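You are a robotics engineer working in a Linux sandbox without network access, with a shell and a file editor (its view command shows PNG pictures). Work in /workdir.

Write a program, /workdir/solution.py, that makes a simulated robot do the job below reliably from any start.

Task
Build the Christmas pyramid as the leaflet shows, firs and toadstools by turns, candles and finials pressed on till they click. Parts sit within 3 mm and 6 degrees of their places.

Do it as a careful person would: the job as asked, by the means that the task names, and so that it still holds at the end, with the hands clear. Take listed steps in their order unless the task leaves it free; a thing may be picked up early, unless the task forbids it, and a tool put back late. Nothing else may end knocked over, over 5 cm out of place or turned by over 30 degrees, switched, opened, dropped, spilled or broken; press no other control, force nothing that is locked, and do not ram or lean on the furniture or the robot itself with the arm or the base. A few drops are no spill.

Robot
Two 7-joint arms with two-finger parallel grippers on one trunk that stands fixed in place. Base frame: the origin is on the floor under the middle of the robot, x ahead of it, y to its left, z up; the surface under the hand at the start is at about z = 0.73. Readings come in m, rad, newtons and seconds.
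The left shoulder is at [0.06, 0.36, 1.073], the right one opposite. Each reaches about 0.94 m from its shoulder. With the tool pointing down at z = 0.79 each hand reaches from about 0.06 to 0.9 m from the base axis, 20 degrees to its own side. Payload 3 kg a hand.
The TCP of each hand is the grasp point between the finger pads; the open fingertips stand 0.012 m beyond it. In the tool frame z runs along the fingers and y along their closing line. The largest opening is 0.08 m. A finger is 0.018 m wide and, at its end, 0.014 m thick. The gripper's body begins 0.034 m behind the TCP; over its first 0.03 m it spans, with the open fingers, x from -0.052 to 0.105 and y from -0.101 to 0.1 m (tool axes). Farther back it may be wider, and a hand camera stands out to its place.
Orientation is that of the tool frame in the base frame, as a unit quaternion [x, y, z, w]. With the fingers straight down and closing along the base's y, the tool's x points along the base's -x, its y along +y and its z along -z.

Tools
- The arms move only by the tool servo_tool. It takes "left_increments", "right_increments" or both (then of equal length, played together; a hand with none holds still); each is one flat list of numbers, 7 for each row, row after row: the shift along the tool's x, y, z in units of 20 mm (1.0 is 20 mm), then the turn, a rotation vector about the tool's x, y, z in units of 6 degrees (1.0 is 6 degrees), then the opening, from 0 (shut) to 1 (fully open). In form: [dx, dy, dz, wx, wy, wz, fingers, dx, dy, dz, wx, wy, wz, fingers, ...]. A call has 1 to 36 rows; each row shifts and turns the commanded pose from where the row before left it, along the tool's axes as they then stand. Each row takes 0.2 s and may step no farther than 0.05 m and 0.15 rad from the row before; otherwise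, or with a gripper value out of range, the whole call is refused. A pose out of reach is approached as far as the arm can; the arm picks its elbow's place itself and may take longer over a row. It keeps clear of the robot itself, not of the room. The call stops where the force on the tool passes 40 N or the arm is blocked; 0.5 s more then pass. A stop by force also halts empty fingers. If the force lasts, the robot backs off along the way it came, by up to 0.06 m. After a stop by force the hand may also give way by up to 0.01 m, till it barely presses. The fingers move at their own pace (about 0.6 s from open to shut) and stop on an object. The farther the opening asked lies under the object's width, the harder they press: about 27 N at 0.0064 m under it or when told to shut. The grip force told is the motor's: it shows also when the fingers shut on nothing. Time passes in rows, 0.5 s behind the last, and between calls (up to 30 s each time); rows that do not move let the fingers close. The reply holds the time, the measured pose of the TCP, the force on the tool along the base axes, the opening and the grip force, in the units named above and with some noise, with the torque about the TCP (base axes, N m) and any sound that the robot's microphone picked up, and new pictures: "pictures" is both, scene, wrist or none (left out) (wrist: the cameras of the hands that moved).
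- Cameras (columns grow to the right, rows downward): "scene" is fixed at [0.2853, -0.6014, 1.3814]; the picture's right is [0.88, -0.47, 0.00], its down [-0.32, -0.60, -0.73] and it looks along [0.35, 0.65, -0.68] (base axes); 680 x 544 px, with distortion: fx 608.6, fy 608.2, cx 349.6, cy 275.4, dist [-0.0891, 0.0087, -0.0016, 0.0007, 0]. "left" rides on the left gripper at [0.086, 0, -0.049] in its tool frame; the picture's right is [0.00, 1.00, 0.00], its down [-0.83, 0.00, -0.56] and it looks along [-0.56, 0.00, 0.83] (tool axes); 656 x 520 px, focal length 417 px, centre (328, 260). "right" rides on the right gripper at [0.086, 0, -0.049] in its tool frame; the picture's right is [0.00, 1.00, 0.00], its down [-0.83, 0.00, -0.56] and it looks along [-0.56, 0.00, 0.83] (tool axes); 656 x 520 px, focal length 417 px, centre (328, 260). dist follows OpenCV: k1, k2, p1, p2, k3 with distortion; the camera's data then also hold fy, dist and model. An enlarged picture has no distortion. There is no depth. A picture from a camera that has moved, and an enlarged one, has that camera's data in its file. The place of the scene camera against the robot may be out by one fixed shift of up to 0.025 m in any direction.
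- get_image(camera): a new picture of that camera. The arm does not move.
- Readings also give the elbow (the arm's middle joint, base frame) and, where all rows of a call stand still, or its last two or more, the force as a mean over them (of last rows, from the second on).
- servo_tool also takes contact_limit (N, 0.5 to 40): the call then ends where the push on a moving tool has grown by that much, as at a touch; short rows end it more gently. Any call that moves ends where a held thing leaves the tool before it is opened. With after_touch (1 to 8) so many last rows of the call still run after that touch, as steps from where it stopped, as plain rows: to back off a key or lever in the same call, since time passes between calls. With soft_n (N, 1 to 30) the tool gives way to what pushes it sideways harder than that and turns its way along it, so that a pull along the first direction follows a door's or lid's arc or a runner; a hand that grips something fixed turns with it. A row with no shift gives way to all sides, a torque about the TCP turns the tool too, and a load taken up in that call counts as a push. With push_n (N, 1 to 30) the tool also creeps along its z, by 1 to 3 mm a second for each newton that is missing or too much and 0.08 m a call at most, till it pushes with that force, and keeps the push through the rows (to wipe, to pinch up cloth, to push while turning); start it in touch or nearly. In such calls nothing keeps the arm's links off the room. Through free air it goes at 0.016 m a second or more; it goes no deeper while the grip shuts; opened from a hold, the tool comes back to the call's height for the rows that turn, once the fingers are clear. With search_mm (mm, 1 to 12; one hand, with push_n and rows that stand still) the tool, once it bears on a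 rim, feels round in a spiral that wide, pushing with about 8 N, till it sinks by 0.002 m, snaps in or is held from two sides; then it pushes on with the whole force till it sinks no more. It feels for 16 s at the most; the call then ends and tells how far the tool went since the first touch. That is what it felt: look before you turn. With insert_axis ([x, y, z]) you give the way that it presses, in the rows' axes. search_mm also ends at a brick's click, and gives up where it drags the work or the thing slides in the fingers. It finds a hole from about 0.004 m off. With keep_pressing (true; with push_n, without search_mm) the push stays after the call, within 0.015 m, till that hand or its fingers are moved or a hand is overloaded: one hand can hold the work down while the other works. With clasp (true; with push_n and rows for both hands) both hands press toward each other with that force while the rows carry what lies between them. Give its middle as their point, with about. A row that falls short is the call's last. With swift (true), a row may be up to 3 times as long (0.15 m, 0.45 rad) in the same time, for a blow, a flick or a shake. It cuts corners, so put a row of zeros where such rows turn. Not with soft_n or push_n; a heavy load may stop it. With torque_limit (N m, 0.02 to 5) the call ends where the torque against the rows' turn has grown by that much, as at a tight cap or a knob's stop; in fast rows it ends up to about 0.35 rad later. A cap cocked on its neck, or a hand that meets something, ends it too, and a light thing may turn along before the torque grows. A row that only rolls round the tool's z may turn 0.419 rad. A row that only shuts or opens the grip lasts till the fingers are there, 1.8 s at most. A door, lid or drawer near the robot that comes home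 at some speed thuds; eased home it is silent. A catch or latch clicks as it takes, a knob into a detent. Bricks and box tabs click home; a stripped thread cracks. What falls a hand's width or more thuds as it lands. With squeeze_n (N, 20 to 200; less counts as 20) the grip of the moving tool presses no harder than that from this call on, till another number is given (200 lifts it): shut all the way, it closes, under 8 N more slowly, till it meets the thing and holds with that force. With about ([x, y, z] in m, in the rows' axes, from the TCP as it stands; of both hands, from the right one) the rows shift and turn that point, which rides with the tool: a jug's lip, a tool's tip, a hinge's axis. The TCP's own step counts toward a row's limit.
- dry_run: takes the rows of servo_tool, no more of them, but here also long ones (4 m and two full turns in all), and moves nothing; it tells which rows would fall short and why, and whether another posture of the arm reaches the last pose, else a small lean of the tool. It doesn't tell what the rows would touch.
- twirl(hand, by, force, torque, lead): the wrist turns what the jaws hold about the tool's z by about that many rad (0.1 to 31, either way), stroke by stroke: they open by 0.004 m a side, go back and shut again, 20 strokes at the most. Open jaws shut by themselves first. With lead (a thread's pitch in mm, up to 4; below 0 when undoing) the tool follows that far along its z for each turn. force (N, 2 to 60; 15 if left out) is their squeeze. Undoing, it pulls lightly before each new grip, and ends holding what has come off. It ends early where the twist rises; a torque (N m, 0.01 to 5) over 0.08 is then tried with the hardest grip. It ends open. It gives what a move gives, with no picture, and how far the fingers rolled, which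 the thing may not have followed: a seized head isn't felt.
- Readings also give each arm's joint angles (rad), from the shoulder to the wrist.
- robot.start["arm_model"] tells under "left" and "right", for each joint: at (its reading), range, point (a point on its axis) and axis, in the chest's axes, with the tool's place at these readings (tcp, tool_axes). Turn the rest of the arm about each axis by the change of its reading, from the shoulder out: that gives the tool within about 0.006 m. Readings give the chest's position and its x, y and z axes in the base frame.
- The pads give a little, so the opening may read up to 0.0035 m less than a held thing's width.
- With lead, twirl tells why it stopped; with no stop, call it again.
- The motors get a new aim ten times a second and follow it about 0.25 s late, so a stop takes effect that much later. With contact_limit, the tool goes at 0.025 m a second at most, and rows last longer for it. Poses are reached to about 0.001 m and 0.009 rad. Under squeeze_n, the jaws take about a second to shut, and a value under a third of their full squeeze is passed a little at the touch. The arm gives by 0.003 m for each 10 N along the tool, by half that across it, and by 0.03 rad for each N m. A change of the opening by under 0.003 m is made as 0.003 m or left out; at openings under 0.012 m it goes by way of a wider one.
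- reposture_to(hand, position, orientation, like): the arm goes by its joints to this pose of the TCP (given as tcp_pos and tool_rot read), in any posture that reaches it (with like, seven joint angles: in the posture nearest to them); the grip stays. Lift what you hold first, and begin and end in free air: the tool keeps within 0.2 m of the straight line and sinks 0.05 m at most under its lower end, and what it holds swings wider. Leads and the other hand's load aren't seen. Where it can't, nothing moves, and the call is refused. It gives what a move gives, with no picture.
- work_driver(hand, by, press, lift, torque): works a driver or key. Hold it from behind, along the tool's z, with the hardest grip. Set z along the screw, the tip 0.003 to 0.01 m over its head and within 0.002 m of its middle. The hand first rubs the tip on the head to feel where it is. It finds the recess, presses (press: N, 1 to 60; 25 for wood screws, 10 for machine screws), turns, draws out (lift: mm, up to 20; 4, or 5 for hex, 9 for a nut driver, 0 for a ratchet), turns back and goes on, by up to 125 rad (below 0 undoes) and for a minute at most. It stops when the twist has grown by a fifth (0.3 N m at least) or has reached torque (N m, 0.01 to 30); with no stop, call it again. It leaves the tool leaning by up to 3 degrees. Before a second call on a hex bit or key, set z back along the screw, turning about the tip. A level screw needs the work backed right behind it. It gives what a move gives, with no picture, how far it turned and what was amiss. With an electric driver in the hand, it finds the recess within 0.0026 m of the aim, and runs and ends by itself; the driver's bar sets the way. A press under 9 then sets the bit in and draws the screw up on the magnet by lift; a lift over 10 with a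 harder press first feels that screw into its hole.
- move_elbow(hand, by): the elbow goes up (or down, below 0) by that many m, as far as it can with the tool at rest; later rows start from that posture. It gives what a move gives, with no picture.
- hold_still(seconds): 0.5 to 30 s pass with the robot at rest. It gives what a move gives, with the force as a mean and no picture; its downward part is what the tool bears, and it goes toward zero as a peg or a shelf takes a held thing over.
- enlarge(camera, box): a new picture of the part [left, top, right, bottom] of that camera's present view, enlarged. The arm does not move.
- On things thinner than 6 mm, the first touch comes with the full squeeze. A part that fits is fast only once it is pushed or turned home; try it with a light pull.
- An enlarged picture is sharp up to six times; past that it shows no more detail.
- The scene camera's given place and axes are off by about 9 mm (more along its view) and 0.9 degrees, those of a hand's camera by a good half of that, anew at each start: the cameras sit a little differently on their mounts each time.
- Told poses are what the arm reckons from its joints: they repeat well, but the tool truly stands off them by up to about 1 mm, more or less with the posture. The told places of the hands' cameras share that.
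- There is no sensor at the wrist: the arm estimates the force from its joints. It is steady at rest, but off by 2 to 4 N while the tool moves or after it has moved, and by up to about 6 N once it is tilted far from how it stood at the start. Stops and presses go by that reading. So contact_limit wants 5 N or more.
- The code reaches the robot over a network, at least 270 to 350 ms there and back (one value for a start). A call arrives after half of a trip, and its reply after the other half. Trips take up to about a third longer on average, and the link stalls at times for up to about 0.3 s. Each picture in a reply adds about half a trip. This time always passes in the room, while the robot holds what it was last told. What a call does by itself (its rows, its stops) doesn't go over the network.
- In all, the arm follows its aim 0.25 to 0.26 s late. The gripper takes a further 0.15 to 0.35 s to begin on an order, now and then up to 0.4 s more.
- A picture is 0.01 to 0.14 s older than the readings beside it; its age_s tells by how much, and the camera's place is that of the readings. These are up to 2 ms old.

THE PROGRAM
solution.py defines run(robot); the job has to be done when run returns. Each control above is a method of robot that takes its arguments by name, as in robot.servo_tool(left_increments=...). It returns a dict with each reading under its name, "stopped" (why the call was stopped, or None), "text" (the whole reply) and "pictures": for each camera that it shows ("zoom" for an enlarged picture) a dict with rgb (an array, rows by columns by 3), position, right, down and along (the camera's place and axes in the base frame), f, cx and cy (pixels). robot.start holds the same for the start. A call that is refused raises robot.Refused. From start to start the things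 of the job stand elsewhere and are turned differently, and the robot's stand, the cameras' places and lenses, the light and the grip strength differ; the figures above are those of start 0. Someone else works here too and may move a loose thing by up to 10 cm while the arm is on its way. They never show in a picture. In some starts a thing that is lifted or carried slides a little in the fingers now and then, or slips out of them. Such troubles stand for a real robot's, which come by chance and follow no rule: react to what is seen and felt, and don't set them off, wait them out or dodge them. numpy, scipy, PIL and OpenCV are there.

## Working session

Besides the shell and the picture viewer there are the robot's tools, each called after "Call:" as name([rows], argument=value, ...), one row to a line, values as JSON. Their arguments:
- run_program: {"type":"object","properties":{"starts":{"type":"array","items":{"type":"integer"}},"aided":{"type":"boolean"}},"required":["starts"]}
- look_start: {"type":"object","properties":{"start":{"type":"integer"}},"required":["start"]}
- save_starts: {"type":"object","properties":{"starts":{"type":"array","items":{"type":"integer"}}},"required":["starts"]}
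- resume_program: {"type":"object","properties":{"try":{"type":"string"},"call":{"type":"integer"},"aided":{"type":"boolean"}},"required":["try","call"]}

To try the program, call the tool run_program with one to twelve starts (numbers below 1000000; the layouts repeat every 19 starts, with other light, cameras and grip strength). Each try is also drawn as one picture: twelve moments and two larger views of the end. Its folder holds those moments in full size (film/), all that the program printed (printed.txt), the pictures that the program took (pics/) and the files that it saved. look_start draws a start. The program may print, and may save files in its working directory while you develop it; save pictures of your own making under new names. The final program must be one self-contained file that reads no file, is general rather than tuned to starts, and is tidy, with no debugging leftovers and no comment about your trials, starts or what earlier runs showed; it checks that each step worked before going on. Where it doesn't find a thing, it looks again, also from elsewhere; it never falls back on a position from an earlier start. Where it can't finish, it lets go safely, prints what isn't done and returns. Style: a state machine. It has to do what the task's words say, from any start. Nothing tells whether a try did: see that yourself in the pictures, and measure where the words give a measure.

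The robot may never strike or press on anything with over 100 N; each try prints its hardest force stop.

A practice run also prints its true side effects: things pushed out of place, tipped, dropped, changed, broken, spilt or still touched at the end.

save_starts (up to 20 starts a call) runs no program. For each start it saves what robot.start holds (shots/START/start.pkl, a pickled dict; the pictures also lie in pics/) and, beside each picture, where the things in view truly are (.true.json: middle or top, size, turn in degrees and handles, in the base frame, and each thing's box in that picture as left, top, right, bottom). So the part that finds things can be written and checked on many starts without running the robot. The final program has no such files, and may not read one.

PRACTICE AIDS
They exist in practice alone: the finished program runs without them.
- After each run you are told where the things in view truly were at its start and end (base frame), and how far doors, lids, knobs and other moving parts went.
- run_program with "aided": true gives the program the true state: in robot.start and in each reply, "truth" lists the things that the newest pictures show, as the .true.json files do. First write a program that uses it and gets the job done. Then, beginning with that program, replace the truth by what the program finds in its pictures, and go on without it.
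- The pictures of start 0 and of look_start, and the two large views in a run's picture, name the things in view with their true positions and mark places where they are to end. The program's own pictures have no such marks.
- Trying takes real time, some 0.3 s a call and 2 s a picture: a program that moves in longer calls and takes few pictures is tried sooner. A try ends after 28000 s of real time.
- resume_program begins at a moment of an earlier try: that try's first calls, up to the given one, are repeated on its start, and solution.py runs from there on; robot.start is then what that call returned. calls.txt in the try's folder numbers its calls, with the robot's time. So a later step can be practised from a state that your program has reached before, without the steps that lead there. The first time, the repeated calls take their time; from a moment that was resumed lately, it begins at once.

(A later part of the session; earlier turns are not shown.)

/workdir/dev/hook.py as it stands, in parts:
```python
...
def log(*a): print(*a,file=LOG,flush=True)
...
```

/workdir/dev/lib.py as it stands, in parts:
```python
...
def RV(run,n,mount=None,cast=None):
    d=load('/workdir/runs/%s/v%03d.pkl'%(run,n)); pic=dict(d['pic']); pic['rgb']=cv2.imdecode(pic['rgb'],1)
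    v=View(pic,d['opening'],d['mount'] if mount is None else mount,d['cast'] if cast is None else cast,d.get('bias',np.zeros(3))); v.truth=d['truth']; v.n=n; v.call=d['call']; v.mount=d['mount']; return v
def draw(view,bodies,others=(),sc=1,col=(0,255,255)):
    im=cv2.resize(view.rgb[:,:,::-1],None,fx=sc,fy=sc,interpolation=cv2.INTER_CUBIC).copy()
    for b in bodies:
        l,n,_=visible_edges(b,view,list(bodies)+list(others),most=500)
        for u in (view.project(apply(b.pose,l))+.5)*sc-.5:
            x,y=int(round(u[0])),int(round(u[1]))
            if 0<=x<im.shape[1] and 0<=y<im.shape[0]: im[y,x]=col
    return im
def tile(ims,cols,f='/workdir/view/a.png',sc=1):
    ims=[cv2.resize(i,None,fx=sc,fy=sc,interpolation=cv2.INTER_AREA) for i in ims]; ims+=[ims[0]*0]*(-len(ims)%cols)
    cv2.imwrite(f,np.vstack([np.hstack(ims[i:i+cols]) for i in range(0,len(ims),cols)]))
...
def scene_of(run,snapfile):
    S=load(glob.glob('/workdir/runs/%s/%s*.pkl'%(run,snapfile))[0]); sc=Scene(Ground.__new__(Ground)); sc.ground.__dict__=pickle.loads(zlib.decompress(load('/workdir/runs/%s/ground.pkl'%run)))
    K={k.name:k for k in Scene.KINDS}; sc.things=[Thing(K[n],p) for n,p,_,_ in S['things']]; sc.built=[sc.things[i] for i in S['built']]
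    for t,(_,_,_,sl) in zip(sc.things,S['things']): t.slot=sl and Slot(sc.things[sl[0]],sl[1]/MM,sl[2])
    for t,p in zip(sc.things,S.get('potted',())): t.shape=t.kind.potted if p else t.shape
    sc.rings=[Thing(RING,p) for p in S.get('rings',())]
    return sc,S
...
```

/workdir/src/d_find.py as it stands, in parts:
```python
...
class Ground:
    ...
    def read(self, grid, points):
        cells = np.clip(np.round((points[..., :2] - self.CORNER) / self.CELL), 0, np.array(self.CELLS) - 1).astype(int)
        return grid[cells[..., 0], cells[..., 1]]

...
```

Call:
run_program(starts=[31,22], aided=true)

```text
start 31: the program ran to its end; ended at 738 s after 281 calls; force stops 0; side effects: py wheel on the floor; picture: runs/012_start31/film.png
truly, at the start (base frame, m): pyramid foot middle [0.723, 0.121, 0.752], turned -87.0 degrees; pyramid turntable middle [0.82, 0.405, 0.829], turned 95.0 degrees; little fir middle [0.746, 0.499, 0.758], turned 177.0 degrees; toadstool middle [0.72, 0.293, 0.761], turned -176.0 degrees; little fir middle [0.67, 0.385, 0.768], turned -90.0 degrees; toadstool middle [0.789, 0.254, 0.761], turned 157.0 degrees; cross beam middle [0.608, 0.375, 0.754], turned 93.0 degrees; turned pillar middle [0.656, -0.058, 0.814], turned -92.0 degrees; turned pillar middle [0.591, -0.056, 0.814], turned -92.0 degrees; vane wheel middle [0.746, -0.171, 0.774], turned -92.0 degrees; red finial middle [0.597, -0.106, 0.749], turned -88.0 degrees; red finial middle [0.578, -0.322, 0.739], turned -40.0 degrees; pyramid candle middle [0.636, -0.113, 0.775], turned -92.0 degrees; pyramid candle middle [0.635, -0.157, 0.775], turned -92.0 degrees; pyramid candle middle [0.634, -0.201, 0.775], turned -92.0 degrees; pyramid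 candle middle [0.632, -0.245, 0.775], turned -92.0 degrees
truly, at the end (base frame, m): pyramid foot middle [0.64, 0.09, 0.752], turned -10.0 degrees; pyramid turntable middle [0.64, 0.09, 0.843], turned 109.0 degrees; little fir middle [0.655, 0.121, 0.81], turned 146.0 degrees; toadstool middle [0.671, 0.075, 0.804], turned 79.0 degrees; little fir middle [0.625, 0.059, 0.81], turned -106.0 degrees; toadstool middle [0.608, 0.105, 0.803], turned -113.0 degrees; cross beam middle [0.641, 0.09, 0.884], turned 170.0 degrees; turned pillar middle [0.711, 0.078, 0.829], turned -92.0 degrees; turned pillar middle [0.569, 0.103, 0.829], turned -92.0 degrees; vane wheel middle [0.42, 0.223, 0.024], turned 26.0 degrees; red finial middle [0.711, 0.078, 0.902], turned -64.0 degrees; red finial middle [0.569, 0.103, 0.902], turned 176.0 degrees; pyramid candle middle [0.596, 0.153, 0.791], turned -44.0 degrees; pyramid candle middle [0.703, 0.134, 0.791], turned -134.0 degrees; pyramid candle middle [0.577, 0.046, 0.791], turned -123.0 degrees; pyramid candle middle [0.684, 0.027, 0.791], turned -17.0 degrees
aim: the pyramid does not show as expected
choose: no way is free to move the vane wheel
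choose: no way is free to move the vane wheel
choose: no way is free to move the vane wheel
choose: no way is free to move the vane wheel
review: the right arm finds no free route
choose: no way is free to move the vane wheel
review: the right arm finds no free route
choose: no way is free to move the vane wheel
review: the right arm finds no free route
choose: no way is free to move the vane wheel
review: the right arm finds no free route
choose: no way is free to move the vane wheel
review: the right arm finds no free route
Not done: 1 turntable, 2 fir, 2 toadstool, 2 pillar, 4 candle, 1 beam, 2 finial, 1 vane wheel
sim 738 real 1091 cpu 188 calls 281 views 103 troubles 14

start 22: the program ran to its end; ended at 754 s after 300 calls; force stops 0; side effects: none; picture: runs/012_start22/film.png
truly, at the start (base frame, m): pyramid foot middle [0.751, 0.093, 0.752], turned -97.0 degrees; pyramid turntable middle [0.76, 0.345, 0.829], turned -88.0 degrees; little fir middle [0.73, 0.529, 0.739], turned 5.0 degrees; toadstool middle [0.661, 0.336, 0.761], turned -88.0 degrees; little fir middle [0.659, 0.386, 0.768], turned -88.0 degrees; toadstool middle [0.78, 0.259, 0.761], turned 57.0 degrees; cross beam middle [0.58, 0.259, 0.746], turned -65.0 degrees; turned pillar middle [0.662, -0.062, 0.814], turned -91.0 degrees; turned pillar middle [0.597, -0.061, 0.814], turned -91.0 degrees; vane wheel middle [0.753, -0.173, 0.774], turned -91.0 degrees; red finial middle [0.601, -0.168, 0.749], turned -126.0 degrees; red finial middle [0.583, -0.32, 0.739], turned 174.0 degrees; pyramid candle middle [0.642, -0.116, 0.775], turned -91.0 degrees; pyramid candle middle [0.641, -0.16, 0.775], turned -91.0 degrees; pyramid candle middle [0.641, -0.204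, 0.775], turned -91.0 degrees; pyramid candle middle [0.64, -0.248, 0.775], turned -91.0 degrees
truly, at the end (base frame, m): pyramid foot middle [0.651, 0.082, 0.752], turned 170.0 degrees; pyramid turntable middle [0.651, 0.082, 0.843], turned -105.0 degrees; little fir middle [0.621, 0.065, 0.81], turned -102.0 degrees; toadstool middle [0.668, 0.052, 0.804], turned -148.0 degrees; little fir middle [0.681, 0.099, 0.81], turned -104.0 degrees; toadstool middle [0.633, 0.112, 0.803], turned 117.0 degrees; cross beam middle [0.651, 0.082, 0.884], turned -10.0 degrees; turned pillar middle [0.722, 0.07, 0.829], turned -31.0 degrees; turned pillar middle [0.58, 0.094, 0.829], turned -76.0 degrees; vane wheel middle [0.753, -0.173, 0.774], turned -91.0 degrees; red finial middle [0.58, 0.094, 0.902], turned 174.0 degrees; red finial middle [0.722, 0.069, 0.903], turned -67.0 degrees; pyramid candle middle [0.607, 0.144, 0.791], turned -89.0 degrees; pyramid candle middle [0.713, 0.126, 0.791], turned -121.0 degrees; pyramid candle middle [0.589, 0.038, 0.791], turned -62.0 degrees; figure board middle [0.695, 0.362, 0.745], turned -88.0 degrees
check: the finial is not home: 3.2 mm and 0.3 degrees off
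Not found: turntable, beam, pillar, toadstool, candle, fir
finish: the left arm finds no free route
Not done: 1 turntable, 2 fir, 2 toadstool, 2 pillar, 4 candle, 1 beam, 2 finial, 1 vane wheel
sim 753 real 1402 cpu 532 calls 300 views 116 troubles 2
```

```bash
cd /workdir && cat > dev/lg.sh <<'E'
#!/bin/sh
grep -v "swing\|^CONVEY\|^LIFT\|^RECOVER\|^GRIP\|^RELEASE\|^CHOOSE\|^INSERT\|lim None\|^    height" runs/$1/log.txt | cut -c1-190
E
chmod +x dev/lg.sh; dev/lg.sh 012_start31 | grep -n "plan\|TROUBLE\|cpu" | head -40;  dev/lg.sh 012_start31 | awk '/plan vane/{p=1} p' | head -60
```

```text
2:   cpu 2.1
21:   cpu 63.1
22:  plan foot left cost 0.2 twist 0 spot tilts 0/0 low at [ 0.  0. 38.] open 28
33:  plan turntable left cost 0.2 twist 0 slot tilts 0/0 low at [  0.   0. 157.] open 18
50:  plan fir left cost 1.1 twist 0 slot tilts 30/30 low at [-1.5  0.  23.6] open 37
67:  plan toadstool left cost 0.9 twist 0 slot tilts 30/30 low at [-4.5  0.  29.6] open 39
84:  plan fir left cost 1.6 twist 0 slot tilts 30/30 up at [-7.   0.  23.6] open 37
101:  plan turntable left cost 0.5 twist 45 spot tilts 2/2 low at [  0.   0. 157.] open 18
108:  plan toadstool left cost 0.5 twist 0 slot tilts 30/30 low at [-1.5  0.  29.6] open 39
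125:  plan pillar left cost 0.2 twist 0 slot tilts 0/0 low at [  0.   0. 120.] open 31
126:   cpu 2.3
143:  plan pillar left cost 0.1 twist 0 slot tilts 0/0 low at [  0.   0. 120.] open 31
160:  plan candle left cost 0.3 twist 0 slot tilts 15/15 low at [-0.8  0.  55.9] open 26
161:   cpu 4.0
180:  plan candle left cost 0.3 twist 0 slot tilts 15/15 low at [-0.8  0.  55.9] open 26
181:   cpu 3.0
200:  plan candle right cost 0.3 twist 0 slot tilts 15/15 low at [-0.8  0.  55.9] open 26
219:  plan candle right cost 0.4 twist 0 slot tilts 15/15 low at [-0.8  0.  55.9] open 26
239:  plan beam left cost 0.3 twist 0 slot tilts 15/15 up at [-45.8   0.   14.9] open 38
259:  plan finial right cost 3.5 twist 0 slot tilts 15/90 up at [-8.5  0.  13.5] open 31
278:  plan finial right cost 4.9 twist 0 spot tilts 2/0 low at [-8.5  0.  11.5] open 35
279:   cpu 7.9
290:  plan finial right cost 3.0 twist 0 slot tilts 1/90 up at [-8.5  0.  15.5] open 31
309:  plan vane wheel right cost 0.2 twist 0 slot tilts 0/0 low at [ 0.  0. 39.] open 32
323:  TROUBLE the pyramid does not show as expected
335:   cpu 15.2
336:  TROUBLE no way is free to move the vane wheel
340:   cpu 14.7
341:  TROUBLE no way is free to move the vane wheel
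345:   cpu 14.6
346:  TROUBLE no way is free to move the vane wheel
350:   cpu 14.7
351:  TROUBLE no way is free to move the vane wheel
353:  TROUBLE the right arm finds no free route
354:  TROUBLE no way is free to move the vane wheel
356:  TROUBLE the right arm finds no free route
357:  TROUBLE no way is free to move the vane wheel
359:  TROUBLE the right arm finds no free route
360:  TROUBLE no way is free to move the vane wheel
362:  TROUBLE the right arm finds no free route
  plan vane wheel right cost 0.2 twist 0 slot tilts 0/0 low at [ 0.  0. 39.] open 32
APPROACH t=599 call 239 view 87
    confirm vane wheel v[88] score 0.71 moved [ 0.6 -0.9  0.7] 
   vane wheel err [ 0.9 -0.1  1.2] tilt 0/0 z0 20
   #243 servo r rows 11 lim 8 -> z 58.5 F [-0.8, 2.0, 0.8] open 32.0  
AIM t=616 call 247 view 88
    refit v89 q 0.62 [-0.4 -0.   0.3] [ 0.4 -0.1  0.1] err [1.4 0.1 0.9] tilt 1/0 z0 229
    sight v89 True q 0.86 [ 2.  -0.7 -0.3] err [ 1.   0.3 -2. ] tilt 0/0 z0 0 tt lean [ 1.1 -1.5] yaw 107
   #249 servo r rows 7 lim 8 -> z 242.3 F [-1.6, 0.4, -0.5] open 20.1  
    refit v90 q 0.59 [-0.   0.1  0. ] [ 0.2 -0.   0.2] err [0.6 0.2 0.4] tilt 0/0 z0 203
    sight v90 True q 0.80 [-0.1 -0.1 -1.5] err [ 1.2  0.  -2.8] tilt 1/0 z0 0 tt lean [-3.6  1.3] yaw 109
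   #250 servo r rows 2 lim 8 -> z 242.3 F [-0.8, -0.3, -0.7] open 20.1  
    refit v91 q 0.59 [ 0.1 -0.  -0.1] [-0.3  0.1 -0.2] err [ 0.9 -0.3  0.6] tilt 0/0 z0 203
    sight v91 False q 0.30 [ 2.4 -0.2 -6.4] err [ 3.7  0.1 -5.1] tilt 1/0 z0 0 tt lean [-5.5 -0.5] yaw 109
  TROUBLE the pyramid does not show as expected
REVIEW t=625 call 251 view 91
    confirm foot v[92, 93, 94] score 0.06 moved [  5.5  -2.4 -15.1] 
    confirm turntable v[92, 93, 94] score 0.26 moved [ -3.5  -0.1 -11.8] 
    confirm pillar v[92, 93, 94] score 0.20 moved [-1.5 -3.4  0.1] 
    confirm pillar v[92, 93, 94] score 0.16 moved [ 0.3 -0.1  1.1] 
    confirm candle v[92, 93, 94] score 0.02 moved [-1.6  0.2  3.2] 
    confirm candle v[92, 93, 94] score 0.05 moved [ 3.4  0.6 -7.5] 
    confirm candle v[92, 93, 94] score 0.02 moved [ 0.4  0.1 -7.2] 
    confirm candle v[92, 93, 94] score 0.01 moved [-1.2  0.4 -7. ] 
    confirm beam v[92, 93, 94] score 0.00 moved [-0.8 -1.1 -0.7] 
    forgot ['turntable', 'beam', 'pillar', 'pillar', 'toadstool', 'toadstool', 'candle', 'candle', 'candle', 'candle', 'fir', 'fir', 'finial', 'finial'] missing ['turntable', 'beam', 'pillar
   cpu 15.2
  TROUBLE no way is free to move the vane wheel
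REVIEW t=633 call 257 view 94
    confirm foot v[95, 96, 97] score 0.02 moved [ 1.3 -1.2 -3.1] 
    forgot [] missing ['turntable', 'beam', 'pillar', 'toadstool', 'candle', 'fir', 'finial']
   cpu 14.7
  TROUBLE no way is free to move the vane wheel
REVIEW t=656 call 263 view 97
    confirm foot v[98, 99, 100] score 0.01 moved [ 0.7 -0.7  1.3] 
    forgot [] missing ['turntable', 'beam', 'pillar', 'toadstool', 'candle', 'fir', 'finial']
   cpu 14.6
  TROUBLE no way is free to move the vane wheel
REVIEW t=680 call 269 view 100
    confirm foot v[101, 102, 103] score 0.01 moved [-1.   0.   1.5] 
    forgot [] missing ['turntable', 'beam', 'pillar', 'toadstool', 'candle', 'fir', 'finial']
   cpu 14.7
  TROUBLE no way is free to move the vane wheel
REVIEW t=703 call 275 view 103
  TROUBLE the right arm finds no free route
  TROUBLE no way is free to move the vane wheel
REVIEW t=703 call 275 view 103
  TROUBLE the right arm finds no free route
  TROUBLE no way is free to move the vane wheel
REVIEW t=703 call 275 view 103
  TROUBLE the right arm finds no free route
  TROUBLE no way is free to move the vane wheel
REVIEW t=703 call 275 view 103
  TROUBLE the right arm finds no free route
  TROUBLE no way is free to move the vane wheel
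REVIEW t=703 call 275 view 103
  TROUBLE the right arm finds no free route
GIVE_UP t=703 call 275 view 103
   #276 servo r rows 36 lim 6 -> z 213.7 F [-1.8, 1.6, 1.9] open 20.1 stopped in row 29 (right hand): the force on the tool changed by as much as 
FINISH t=732 call 278 view 103
```

```bash
cd /workdir && dev/lg.sh 012_start22 | awk '/plan finial/{p=1} p' | head -120
```

```text
  plan finial right cost 2.7 twist 0 slot tilts 3/90 up at [-8.5  0.  13.5] open 31
APPROACH t=497 call 197 view 75
    confirm finial v[76] score 0.94 moved [-1.5  2.3 -1.9] 
   finial err [ 1.6  1.3 -0.8] tilt 91/90 z0 8
   #201 servo r rows 12 lim 8 -> z 25.1 F [0.7, -0.8, -1.2] open 31.2  
AIM t=519 call 205 view 76
    refit v77 q 0.92 [ 0.3 -0.1 -0.8] [ 0.   1.1 -0. ] err [ 1.3 -0.5 -1.4] tilt 1/1 z0 212
    sight v77 True q 0.91 [ 0.7 -0.7 -0.6] err [ 1.3 -1.1 -1.5] tilt 0/0 z0 0 tt lean [-0.3  0.4] yaw 74
   #207 servo r rows 8 lim 8 -> z 187.2 F [0.3, -0.9, -4.0] open 17.9  
    refit v78 q 0.93 [ 0.  -0.  -0.1] [ 0.  -0.3  0. ] err [ 1.7 -0.6 -1. ] tilt 0/0 z0 176
    sight v78 True q 0.94 [-0.4  0.1  0.5] err [ 1. -1. -1.] tilt 0/0 z0 0 tt lean [-0.6  0.5] yaw 75
   #208 servo r rows 9 lim 8 -> z 172.5 F [0.0, -0.7, 1.3] open 17.9  
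PRESS t=527 call 208 view 78
   #209 servo r rows 6 lim 32 -> z 169.3 F [0.0, -1.4, 11.0] open 17.9  ['heard: snap']
CHECK t=535 call 212 view 79
    sight v79 True q 0.93 [ 0.   0.3 -0.5] err [ 1.  -0.7 -1.4] tilt 0/0 z0 0 tt lean [0.1 0.1] yaw 75
    refit v79 q 0.84 [ 0.1 -0.2  1.5] [-0.1 -1.5 -0.1] err [ 1.2 -0.5 -2. ] tilt 2/0 z0 160
   finial err [ 1.2 -0.5 -2. ] tilt 2/0 z0 160
   off slot [-0.1  0.2 -0.1]
  plan finial right cost 3.7 twist 0 slot tilts 13/90 up at [-8.5  0.  13.5] open 31
APPROACH t=535 call 212 view 79
    confirm finial v[80] score 0.94 moved [ 0.6  0.3 -1. ] 
   finial err [ 2.4  0.8 -0.7] tilt 105/104 z0 -4
   #216 servo r rows 12 lim 8 -> z 15.6 F [-0.8, 1.3, -2.1] open 30.9  
AIM t=555 call 220 view 80
    refit v81 q 0.93 [ 0.9 -0.  -1.7] [ 0.   1.6 -0. ] err [-0.2  0.  -2.1] tilt 2/1 z0 212
    sight v81 True q 0.94 [-0.8  0.8 -0. ] err [ 0.3 -0.  -1.4] tilt 0/0 z0 0 tt lean [-0.1 -0.2] yaw 77
   #222 servo r rows 8 lim 8 -> z 186.0 F [-0.9, -1.4, -3.9] open 18.1  
    refit v82 q 0.94 [ 0. -0. -0.] [ 0.  -0.2 -0. ] err [-0.  -0.5 -1.3] tilt 0/0 z0 176
    sight v82 True q 0.94 [-0.2  0.3 -0.8] err [ 0.1  0.3 -2.1] tilt 0/0 z0 0 tt lean [-0.5 -0.2] yaw 75
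   #223 servo r rows 9 lim 8 -> z 171.6 F [-1.7, -0.4, -0.1] open 18.1  
PRESS t=563 call 223 view 82
   #224 servo r rows 7 lim 32 -> z 167.9 F [-1.7, -1.1, 12.4] open 17.9  
   #225 servo r rows 8 lim 32 -> z 168.1 F [-3.7, -2.7, 29.7] open 17.9  
CHECK t=574 call 228 view 83
    sight v83 True q 0.92 [-0.3 -0.2 -1.2] err [-0.1  0.1 -3.2] tilt 0/0 z0 0 tt lean [-1.3  0.7] yaw 79
    refit v83 q 0.88 [ 3.2 -0.2 -0. ] [ 0.  -0.2  0.1] err [ 0.7  0.3 -1.8] tilt 0/0 z0 161
  TROUBLE the finial is not home: 3.2 mm and 0.3 degrees off
REVIEW t=574 call 228 view 83
    confirm foot v[84, 85, 86] score 0.50 moved [1.3 0.1 0.7] 
    confirm turntable v[84, 85, 86] score 0.81 moved [-0.1 -0.3 -2.9] 
    confirm fir v[84, 85, 86] score 0.50 moved [ 0.7 -2.9 -2.1] 
    confirm toadstool v[84, 85, 86] score 0.56 moved [ 1.7 -0.5 -2. ] 
    confirm fir v[84, 85, 86] score 0.42 moved [-0.5  1.3 -0.5] 
    confirm toadstool v[84, 85, 86] score 0.74 moved [-2.3 -0.9 -1.9] 
    confirm pillar v[84, 85, 86] score 0.61 moved [ 5.2 -1.2  1.2] 
    confirm pillar v[84, 85, 86] score 0.61 moved [-4.5 -0.5  0.9] 
    confirm candle v[84, 85, 86] score 0.39 moved [-0.6 -0.6 -5.6] 
    confirm candle v[84, 85, 86] score 0.65 moved [-2.3  2.7 -2.3] 
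    confirm candle v[84, 85, 86] score 0.19 moved [  2.5  -2.7 -11.1] 
    confirm candle v[84, 85, 86] score 0.28 moved [ 1.8 -2.8 -9.5] 
    confirm beam v[84, 85, 86] score 0.41 moved [-1.2  1.8 -5.3] 
    confirm vane wheel v[84, 85, 86] score 0.89 moved [ 0.6 -1.  -1. ] 
    forgot ['candle', 'candle'] missing ['candle']
   cpu 6.1
SEARCH t=586 call 236 view 86
    confirm foot v[87, 88, 89, 90, 91, 92, 93, 94, 95, 96] score 0.27 moved [  1.9   0.4 -17.7] 
    confirm turntable v[87, 88, 89, 90, 91, 92, 93, 94, 95, 96] score 0.72 moved [-0.1 -0.1 -5.1] 
    confirm fir v[87, 88, 89, 90, 91, 92, 93, 94, 95, 96] score 0.67 moved [ 1.2 -3.2 -5.2] 
    confirm toadstool v[87, 88, 89, 90, 91, 92, 93, 94, 95, 96] score 0.68 moved [ 2.2 -0.  -4.4] 
    confirm fir v[87, 88, 89, 90, 91, 92, 93, 94, 95, 96] score 0.54 moved [-1.1  2.  -5.1] 
    confirm toadstool v[87, 88, 89, 90, 91, 92, 93, 94, 95, 96] score 0.36 moved [-0.1  0.4  2.7] 
    confirm pillar v[87, 88, 89, 90, 91, 92, 93, 94, 95, 96] score 0.19 moved [-0.2 -0.6  1.4] 
    confirm pillar v[87, 88, 89, 90, 91, 92, 93, 94, 95, 96] score 0.45 moved [-9.7 -0.1  3.5] 
    confirm candle v[87, 88, 89, 90, 91, 92, 93, 94, 95, 96] score 0.21 moved [-1.3  0.5 -1.1] 
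    confirm candle v[87, 88, 89, 90, 91, 92, 93, 94, 95, 96] score 0.26 moved [-1.6  2.1 -1.4] 
    confirm beam v[87, 88, 89, 90, 91, 92, 93, 94, 95, 96] score 0.03 moved [2.9 3.2 2.6] 
    confirm vane wheel v[87, 88, 89, 90, 91, 92, 93, 94, 95, 96] score 0.97 moved [-0.7  0.7 -0.5] 
    confirm finial v[87, 88, 89, 90, 91, 92, 93, 94, 95, 96] score 0.97 moved [0.2 0.8 2.1] 
    confirm foot v[87, 88, 89, 90, 91, 92, 93, 94, 95, 96] score 0.10 moved [ 0.3 -1.8 -9.5] 
    confirm turntable v[87, 88, 89, 90, 91, 92, 93, 94, 95, 96] score 0.61 moved [ -0.1   0.1 -10.6] 
    confirm vane wheel v[87, 88, 89, 90, 91, 92, 93, 94, 95, 96] score 0.97 moved [ 0.1  0.  -0.5] 
    confirm finial v[87, 88, 89, 90, 91, 92, 93, 94, 95, 96] score 0.96 moved [-0. -0. -0.] 
    confirm candle v[87, 88, 89, 90, 91, 92, 93, 94, 95, 96] score 0.58 moved [ 0.3 -0.  -0.9] 
    confirm candle v[87, 88, 89, 90, 91, 92, 93, 94, 95, 96] score 0.52 moved [ 2.3  0.9 -2.5] 
    confirm finial v[87, 88, 89, 90, 91, 92, 93, 94, 95, 96] score 0.64 moved [ 1.4 -0.9  1.1] 
    forgot ['turntable', 'beam', 'pillar', 'pillar', 'toadstool', 'toadstool', 'candle', 'candle', 'fir', 'fir', 'finial'] missing ['turntable', 'beam', 'pillar', 'toadstool', 'candle', 'fir
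     finial 0.65 [850.  659.9 750.9] axis [-8.3  5.6  0.1] err [ 118.4  597.3 -152. ] tilt 89/0 z0 161
     candle 0.65 [958.8 523.5 758.6] axis [ 6.8  5.9 -4.2] err [269.7 418.3 -47.2] tilt 115/0 z0 26
     candle 0.57 [1011.9  589.5  716.8] axis [-5.7 -2.3  7.9] err [278.9 455.4 -46.6] tilt 38/0 z0 26
     candle 0.55 [880.9 568.  742.4] axis [-7.1  7.  -0.6] err [143.1 466.6 -50.6] tilt 93/0 z0 26
   cpu 164.2
SEARCH t=626 call 258 view 96
    confirm foot v[97, 98, 99, 100, 101, 102, 103, 104, 105, 106] score 0.05 moved [-0.8 -0.3 -3.7] 
    confirm vane wheel v[97, 98, 99, 100, 101, 102, 103, 104, 105, 106] score 0.94 moved [-0.4  0.6 -0.1] 
    confirm finial v[97, 98, 99, 100, 101, 102, 103, 104, 105, 106] score 0.95 moved [ 0.8 -1.  -0.8] 
    confirm finial v[97, 98, 99, 100, 101, 102, 103, 104, 105, 106] score 0.53 moved [ 1.7  0.9 -1.4] 
    confirm candle v[97, 98, 99, 100, 101, 102, 103, 104, 105, 106] score 0.47 moved [-1.2  0.2 -2.6] 
    confirm candle v[97, 98, 99, 100, 101, 102, 103, 104, 105, 106] score 0.31 moved [-4.2 -1.8  0.3] 
    confirm candle v[97, 98, 99, 100, 101, 102, 103, 104, 105, 106] score 0.54 moved [-6.7 -5.1 14.1] 
    confirm foot v[97, 98, 99, 100, 101, 102, 103, 104, 105, 106] score 0.02 moved [-1.1  1.4 -1.4] 
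    confirm vane wheel v[97, 98, 99, 100, 101, 102, 103, 104, 105, 106] score 0.94 moved [ 0.1 -0.  -0.1] 
    confirm finial v[97, 98, 99, 100, 101, 102, 103, 104, 105, 106] score 0.95 moved [ 0.  0. -0.] 
    confirm pillar v[97, 98, 99, 100, 101, 102, 103, 104, 105, 106] score 0.68 moved [0.  0.1 0.1] 
    confirm candle v[97, 98, 99, 100, 101, 102, 103, 104, 105, 106] score 0.61 moved [-0.1 -0.   0.1] 
    confirm candle v[97, 98, 99, 100, 101, 102, 103, 104, 105, 106] score 0.57 moved [ 0.   0.1 -0.1] 
    confirm candle v[97, 98, 99, 100, 101, 102, 103, 104, 105, 106] score 0.56 moved [ 0.  -0.1 -0. ] 
    forgot ['finial', 'candle', 'candle', 'candle'] missing ['turntable', 'beam', 'pillar', 'toadstool', 'candle', 'fir']
     pillar 0.62 [581.   93.7 754.7] axis [ 0. -0. 10.] err [ 1.1 -0.4 -0.8] tilt 0/0 z0 25
     candle 0.58 [695.8  20.  756.7] axis [ 0.  -0.1 10. ] err [0.9 0.7 0.7] tilt 1/0 z0 26
     finial 0.66 [998.1 610.  741.7] axis [ 4.2 -8.8 -2.2] err [ 280.8  530.9 -163.9] tilt 103/0 z0 161
     candle 0.63 [989.7 526.1 731.8] axis [-5.  -1.9  8.5] err [259.3 393.6 -29.5] tilt 32/0 z0 26
   cpu 129.5
SEARCH t=689 call 279 view 106
    confirm foot v[107, 108, 109, 110, 111, 112, 113, 114, 115, 116] score 0.03 moved [ 0.2 -0.8 -0.6] 
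    confirm vane wheel v[107, 108, 109, 110, 111, 112, 113, 114, 115, 116] score 0.95 moved [ 0.7 -0.5 -0.5] 
    confirm finial v[107, 108, 109, 110, 111, 112, 113, 114, 115, 116] score 0.96 moved [-0.7  1.2  0.6] 
    confirm pillar v[107, 108, 109, 110, 111, 112, 113, 114, 115, 116] score 0.32 moved [ 0.5  0.  -0.3] 
    confirm candle v[107, 108, 109, 110, 111, 112, 113, 114, 115, 116] score 0.52 moved [ 0.2 -0.3  0.5] 
    confirm finial v[107, 108, 109, 110, 111, 112, 113, 114, 115, 116] score 0.26 moved [-3.7 -5.  -1.5] 
    confirm candle v[107, 108, 109, 110, 111, 112, 113, 114, 115, 116] score 0.46 moved [ 0.5  2.6 -1.4] 
    confirm vane wheel v[107, 108, 109, 110, 111, 112, 113, 114, 115, 116] score 0.95 moved [ 0.   0.  -0.5] 
    confirm finial v[107, 108, 109, 110, 111, 112, 113, 114, 115, 116] score 0.96 moved [ 0. -0.  0.] 
    confirm finial v[107, 108, 109, 110, 111, 112, 113, 114, 115, 116] score 0.65 moved [-0.3 -0.2  0.4] 
    forgot ['pillar', 'candle', 'finial', 'candle'] missing ['turntable', 'beam', 'pillar', 'toadstool', 'candle', 'fir']
     finial 0.64 [962.4 535.3 756.4] axis [ 6.8 -6.9 -2.5] err [ 248.2  458.4 -149.5] tilt 105/0 z0 161
     candle 0.55 [608.5 143.4 821.6] axis [  0.    0.1 -10. ] err [ 1.5 -0.4 -4.4] tilt 180/0 z0 26
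     candle 0.56 [899.8 592.  758.3] axis [-6.6  7.4  1.3] err [163.6 491.8 -28.1] tilt 83/0 z0 26
   cpu 118.0
SEARCH t=753 call 300 view 116
```

```bash
cd /workdir && export OMP_NUM_THREADS=1 OPENBLAS_NUM_THREADS=1 && for r in 012_start22 012_start31; do grep -A3 "^PRESS" runs/$r/log.txt | grep "lim 32" | cut -c1-110; grep -B3 "^PRESS" runs/$r/log.txt | grep "lim 8\|lim 15" | cut -c1-80; echo; done; python3 - <<'E'
exec(open('/workdir/dev/lib.py').read())
sc,S=scene_of('012_start22','s228_review'); ims=[draw(RV('012_start22',n),sc.things) for n in(84,85,86)]
sc,S=scene_of('012_start31','s247_aim'); 
for n in(89,90,91):
    v=RV('012_start31',n); sc.things[S['hands'][1][4]].pose=v.tool@S['hands'][1][3]; ims.append(draw(v,sc.things))
tile(ims,3)
E
```

```text
   #128 servo r rows 6 lim 32 -> z 82.6 F [-5.4, -4.2, 16.1] open 13.3  ['heard: snap']
   #144 servo r rows 6 lim 32 -> z 83.0 F [-5.1, -4.9, 14.8] open 13.3  ['heard: snap']
   #163 servo l rows 6 lim 32 -> z 83.6 F [-7.3, -3.6, 23.1] open 13.3  ['heard: snap']
   #179 servo l rows 6 lim 32 -> z 83.2 F [-6.3, -0.7, 19.3] open 13.3  ['heard: snap']
   #209 servo r rows 6 lim 32 -> z 169.3 F [0.0, -1.4, 11.0] open 17.9  ['heard: snap']
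   #224 servo r rows 7 lim 32 -> z 167.9 F [-1.7, -1.1, 12.4] open 17.9  
   #127 servo r rows 7 lim 15 -> z 83.9 F [-2.1, -1.5, 4.2] open 13.3  
   #143 servo r rows 7 lim 15 -> z 84.1 F [-2.3, -1.9, 3.7] open 13.3  
   #162 servo l rows 7 lim 15 -> z 84.8 F [-2.0, -1.2, 8.6] open 13.3  

   #136 servo l rows 6 lim 32 -> z 83.4 F [-8.4, 0.8, 21.8] open 13.2  ['heard: snap']
   #152 servo l rows 6 lim 32 -> z 83.9 F [-6.2, -1.4, 19.1] open 13.2  ['heard: snap']
   #167 servo r rows 6 lim 32 -> z 83.8 F [-5.6, -3.5, 20.7] open 13.2  ['heard: snap']
   #181 servo r rows 6 lim 32 -> z 84.4 F [-4.7, -2.4, 19.9] open 12.9  ['heard: snap']
   #211 servo r rows 6 lim 32 -> z 170.5 F [3.5, -2.4, 18.6] open 17.8  ['heard: snap']
   #236 servo r rows 6 lim 32 -> z 173.3 F [-2.9, -0.4, 16.8] open 18.2  ['heard: snap']
   #180 servo r rows 7 lim 15 -> z 85.6 F [-1.0, -0.8, 6.0] open 12.9  
```

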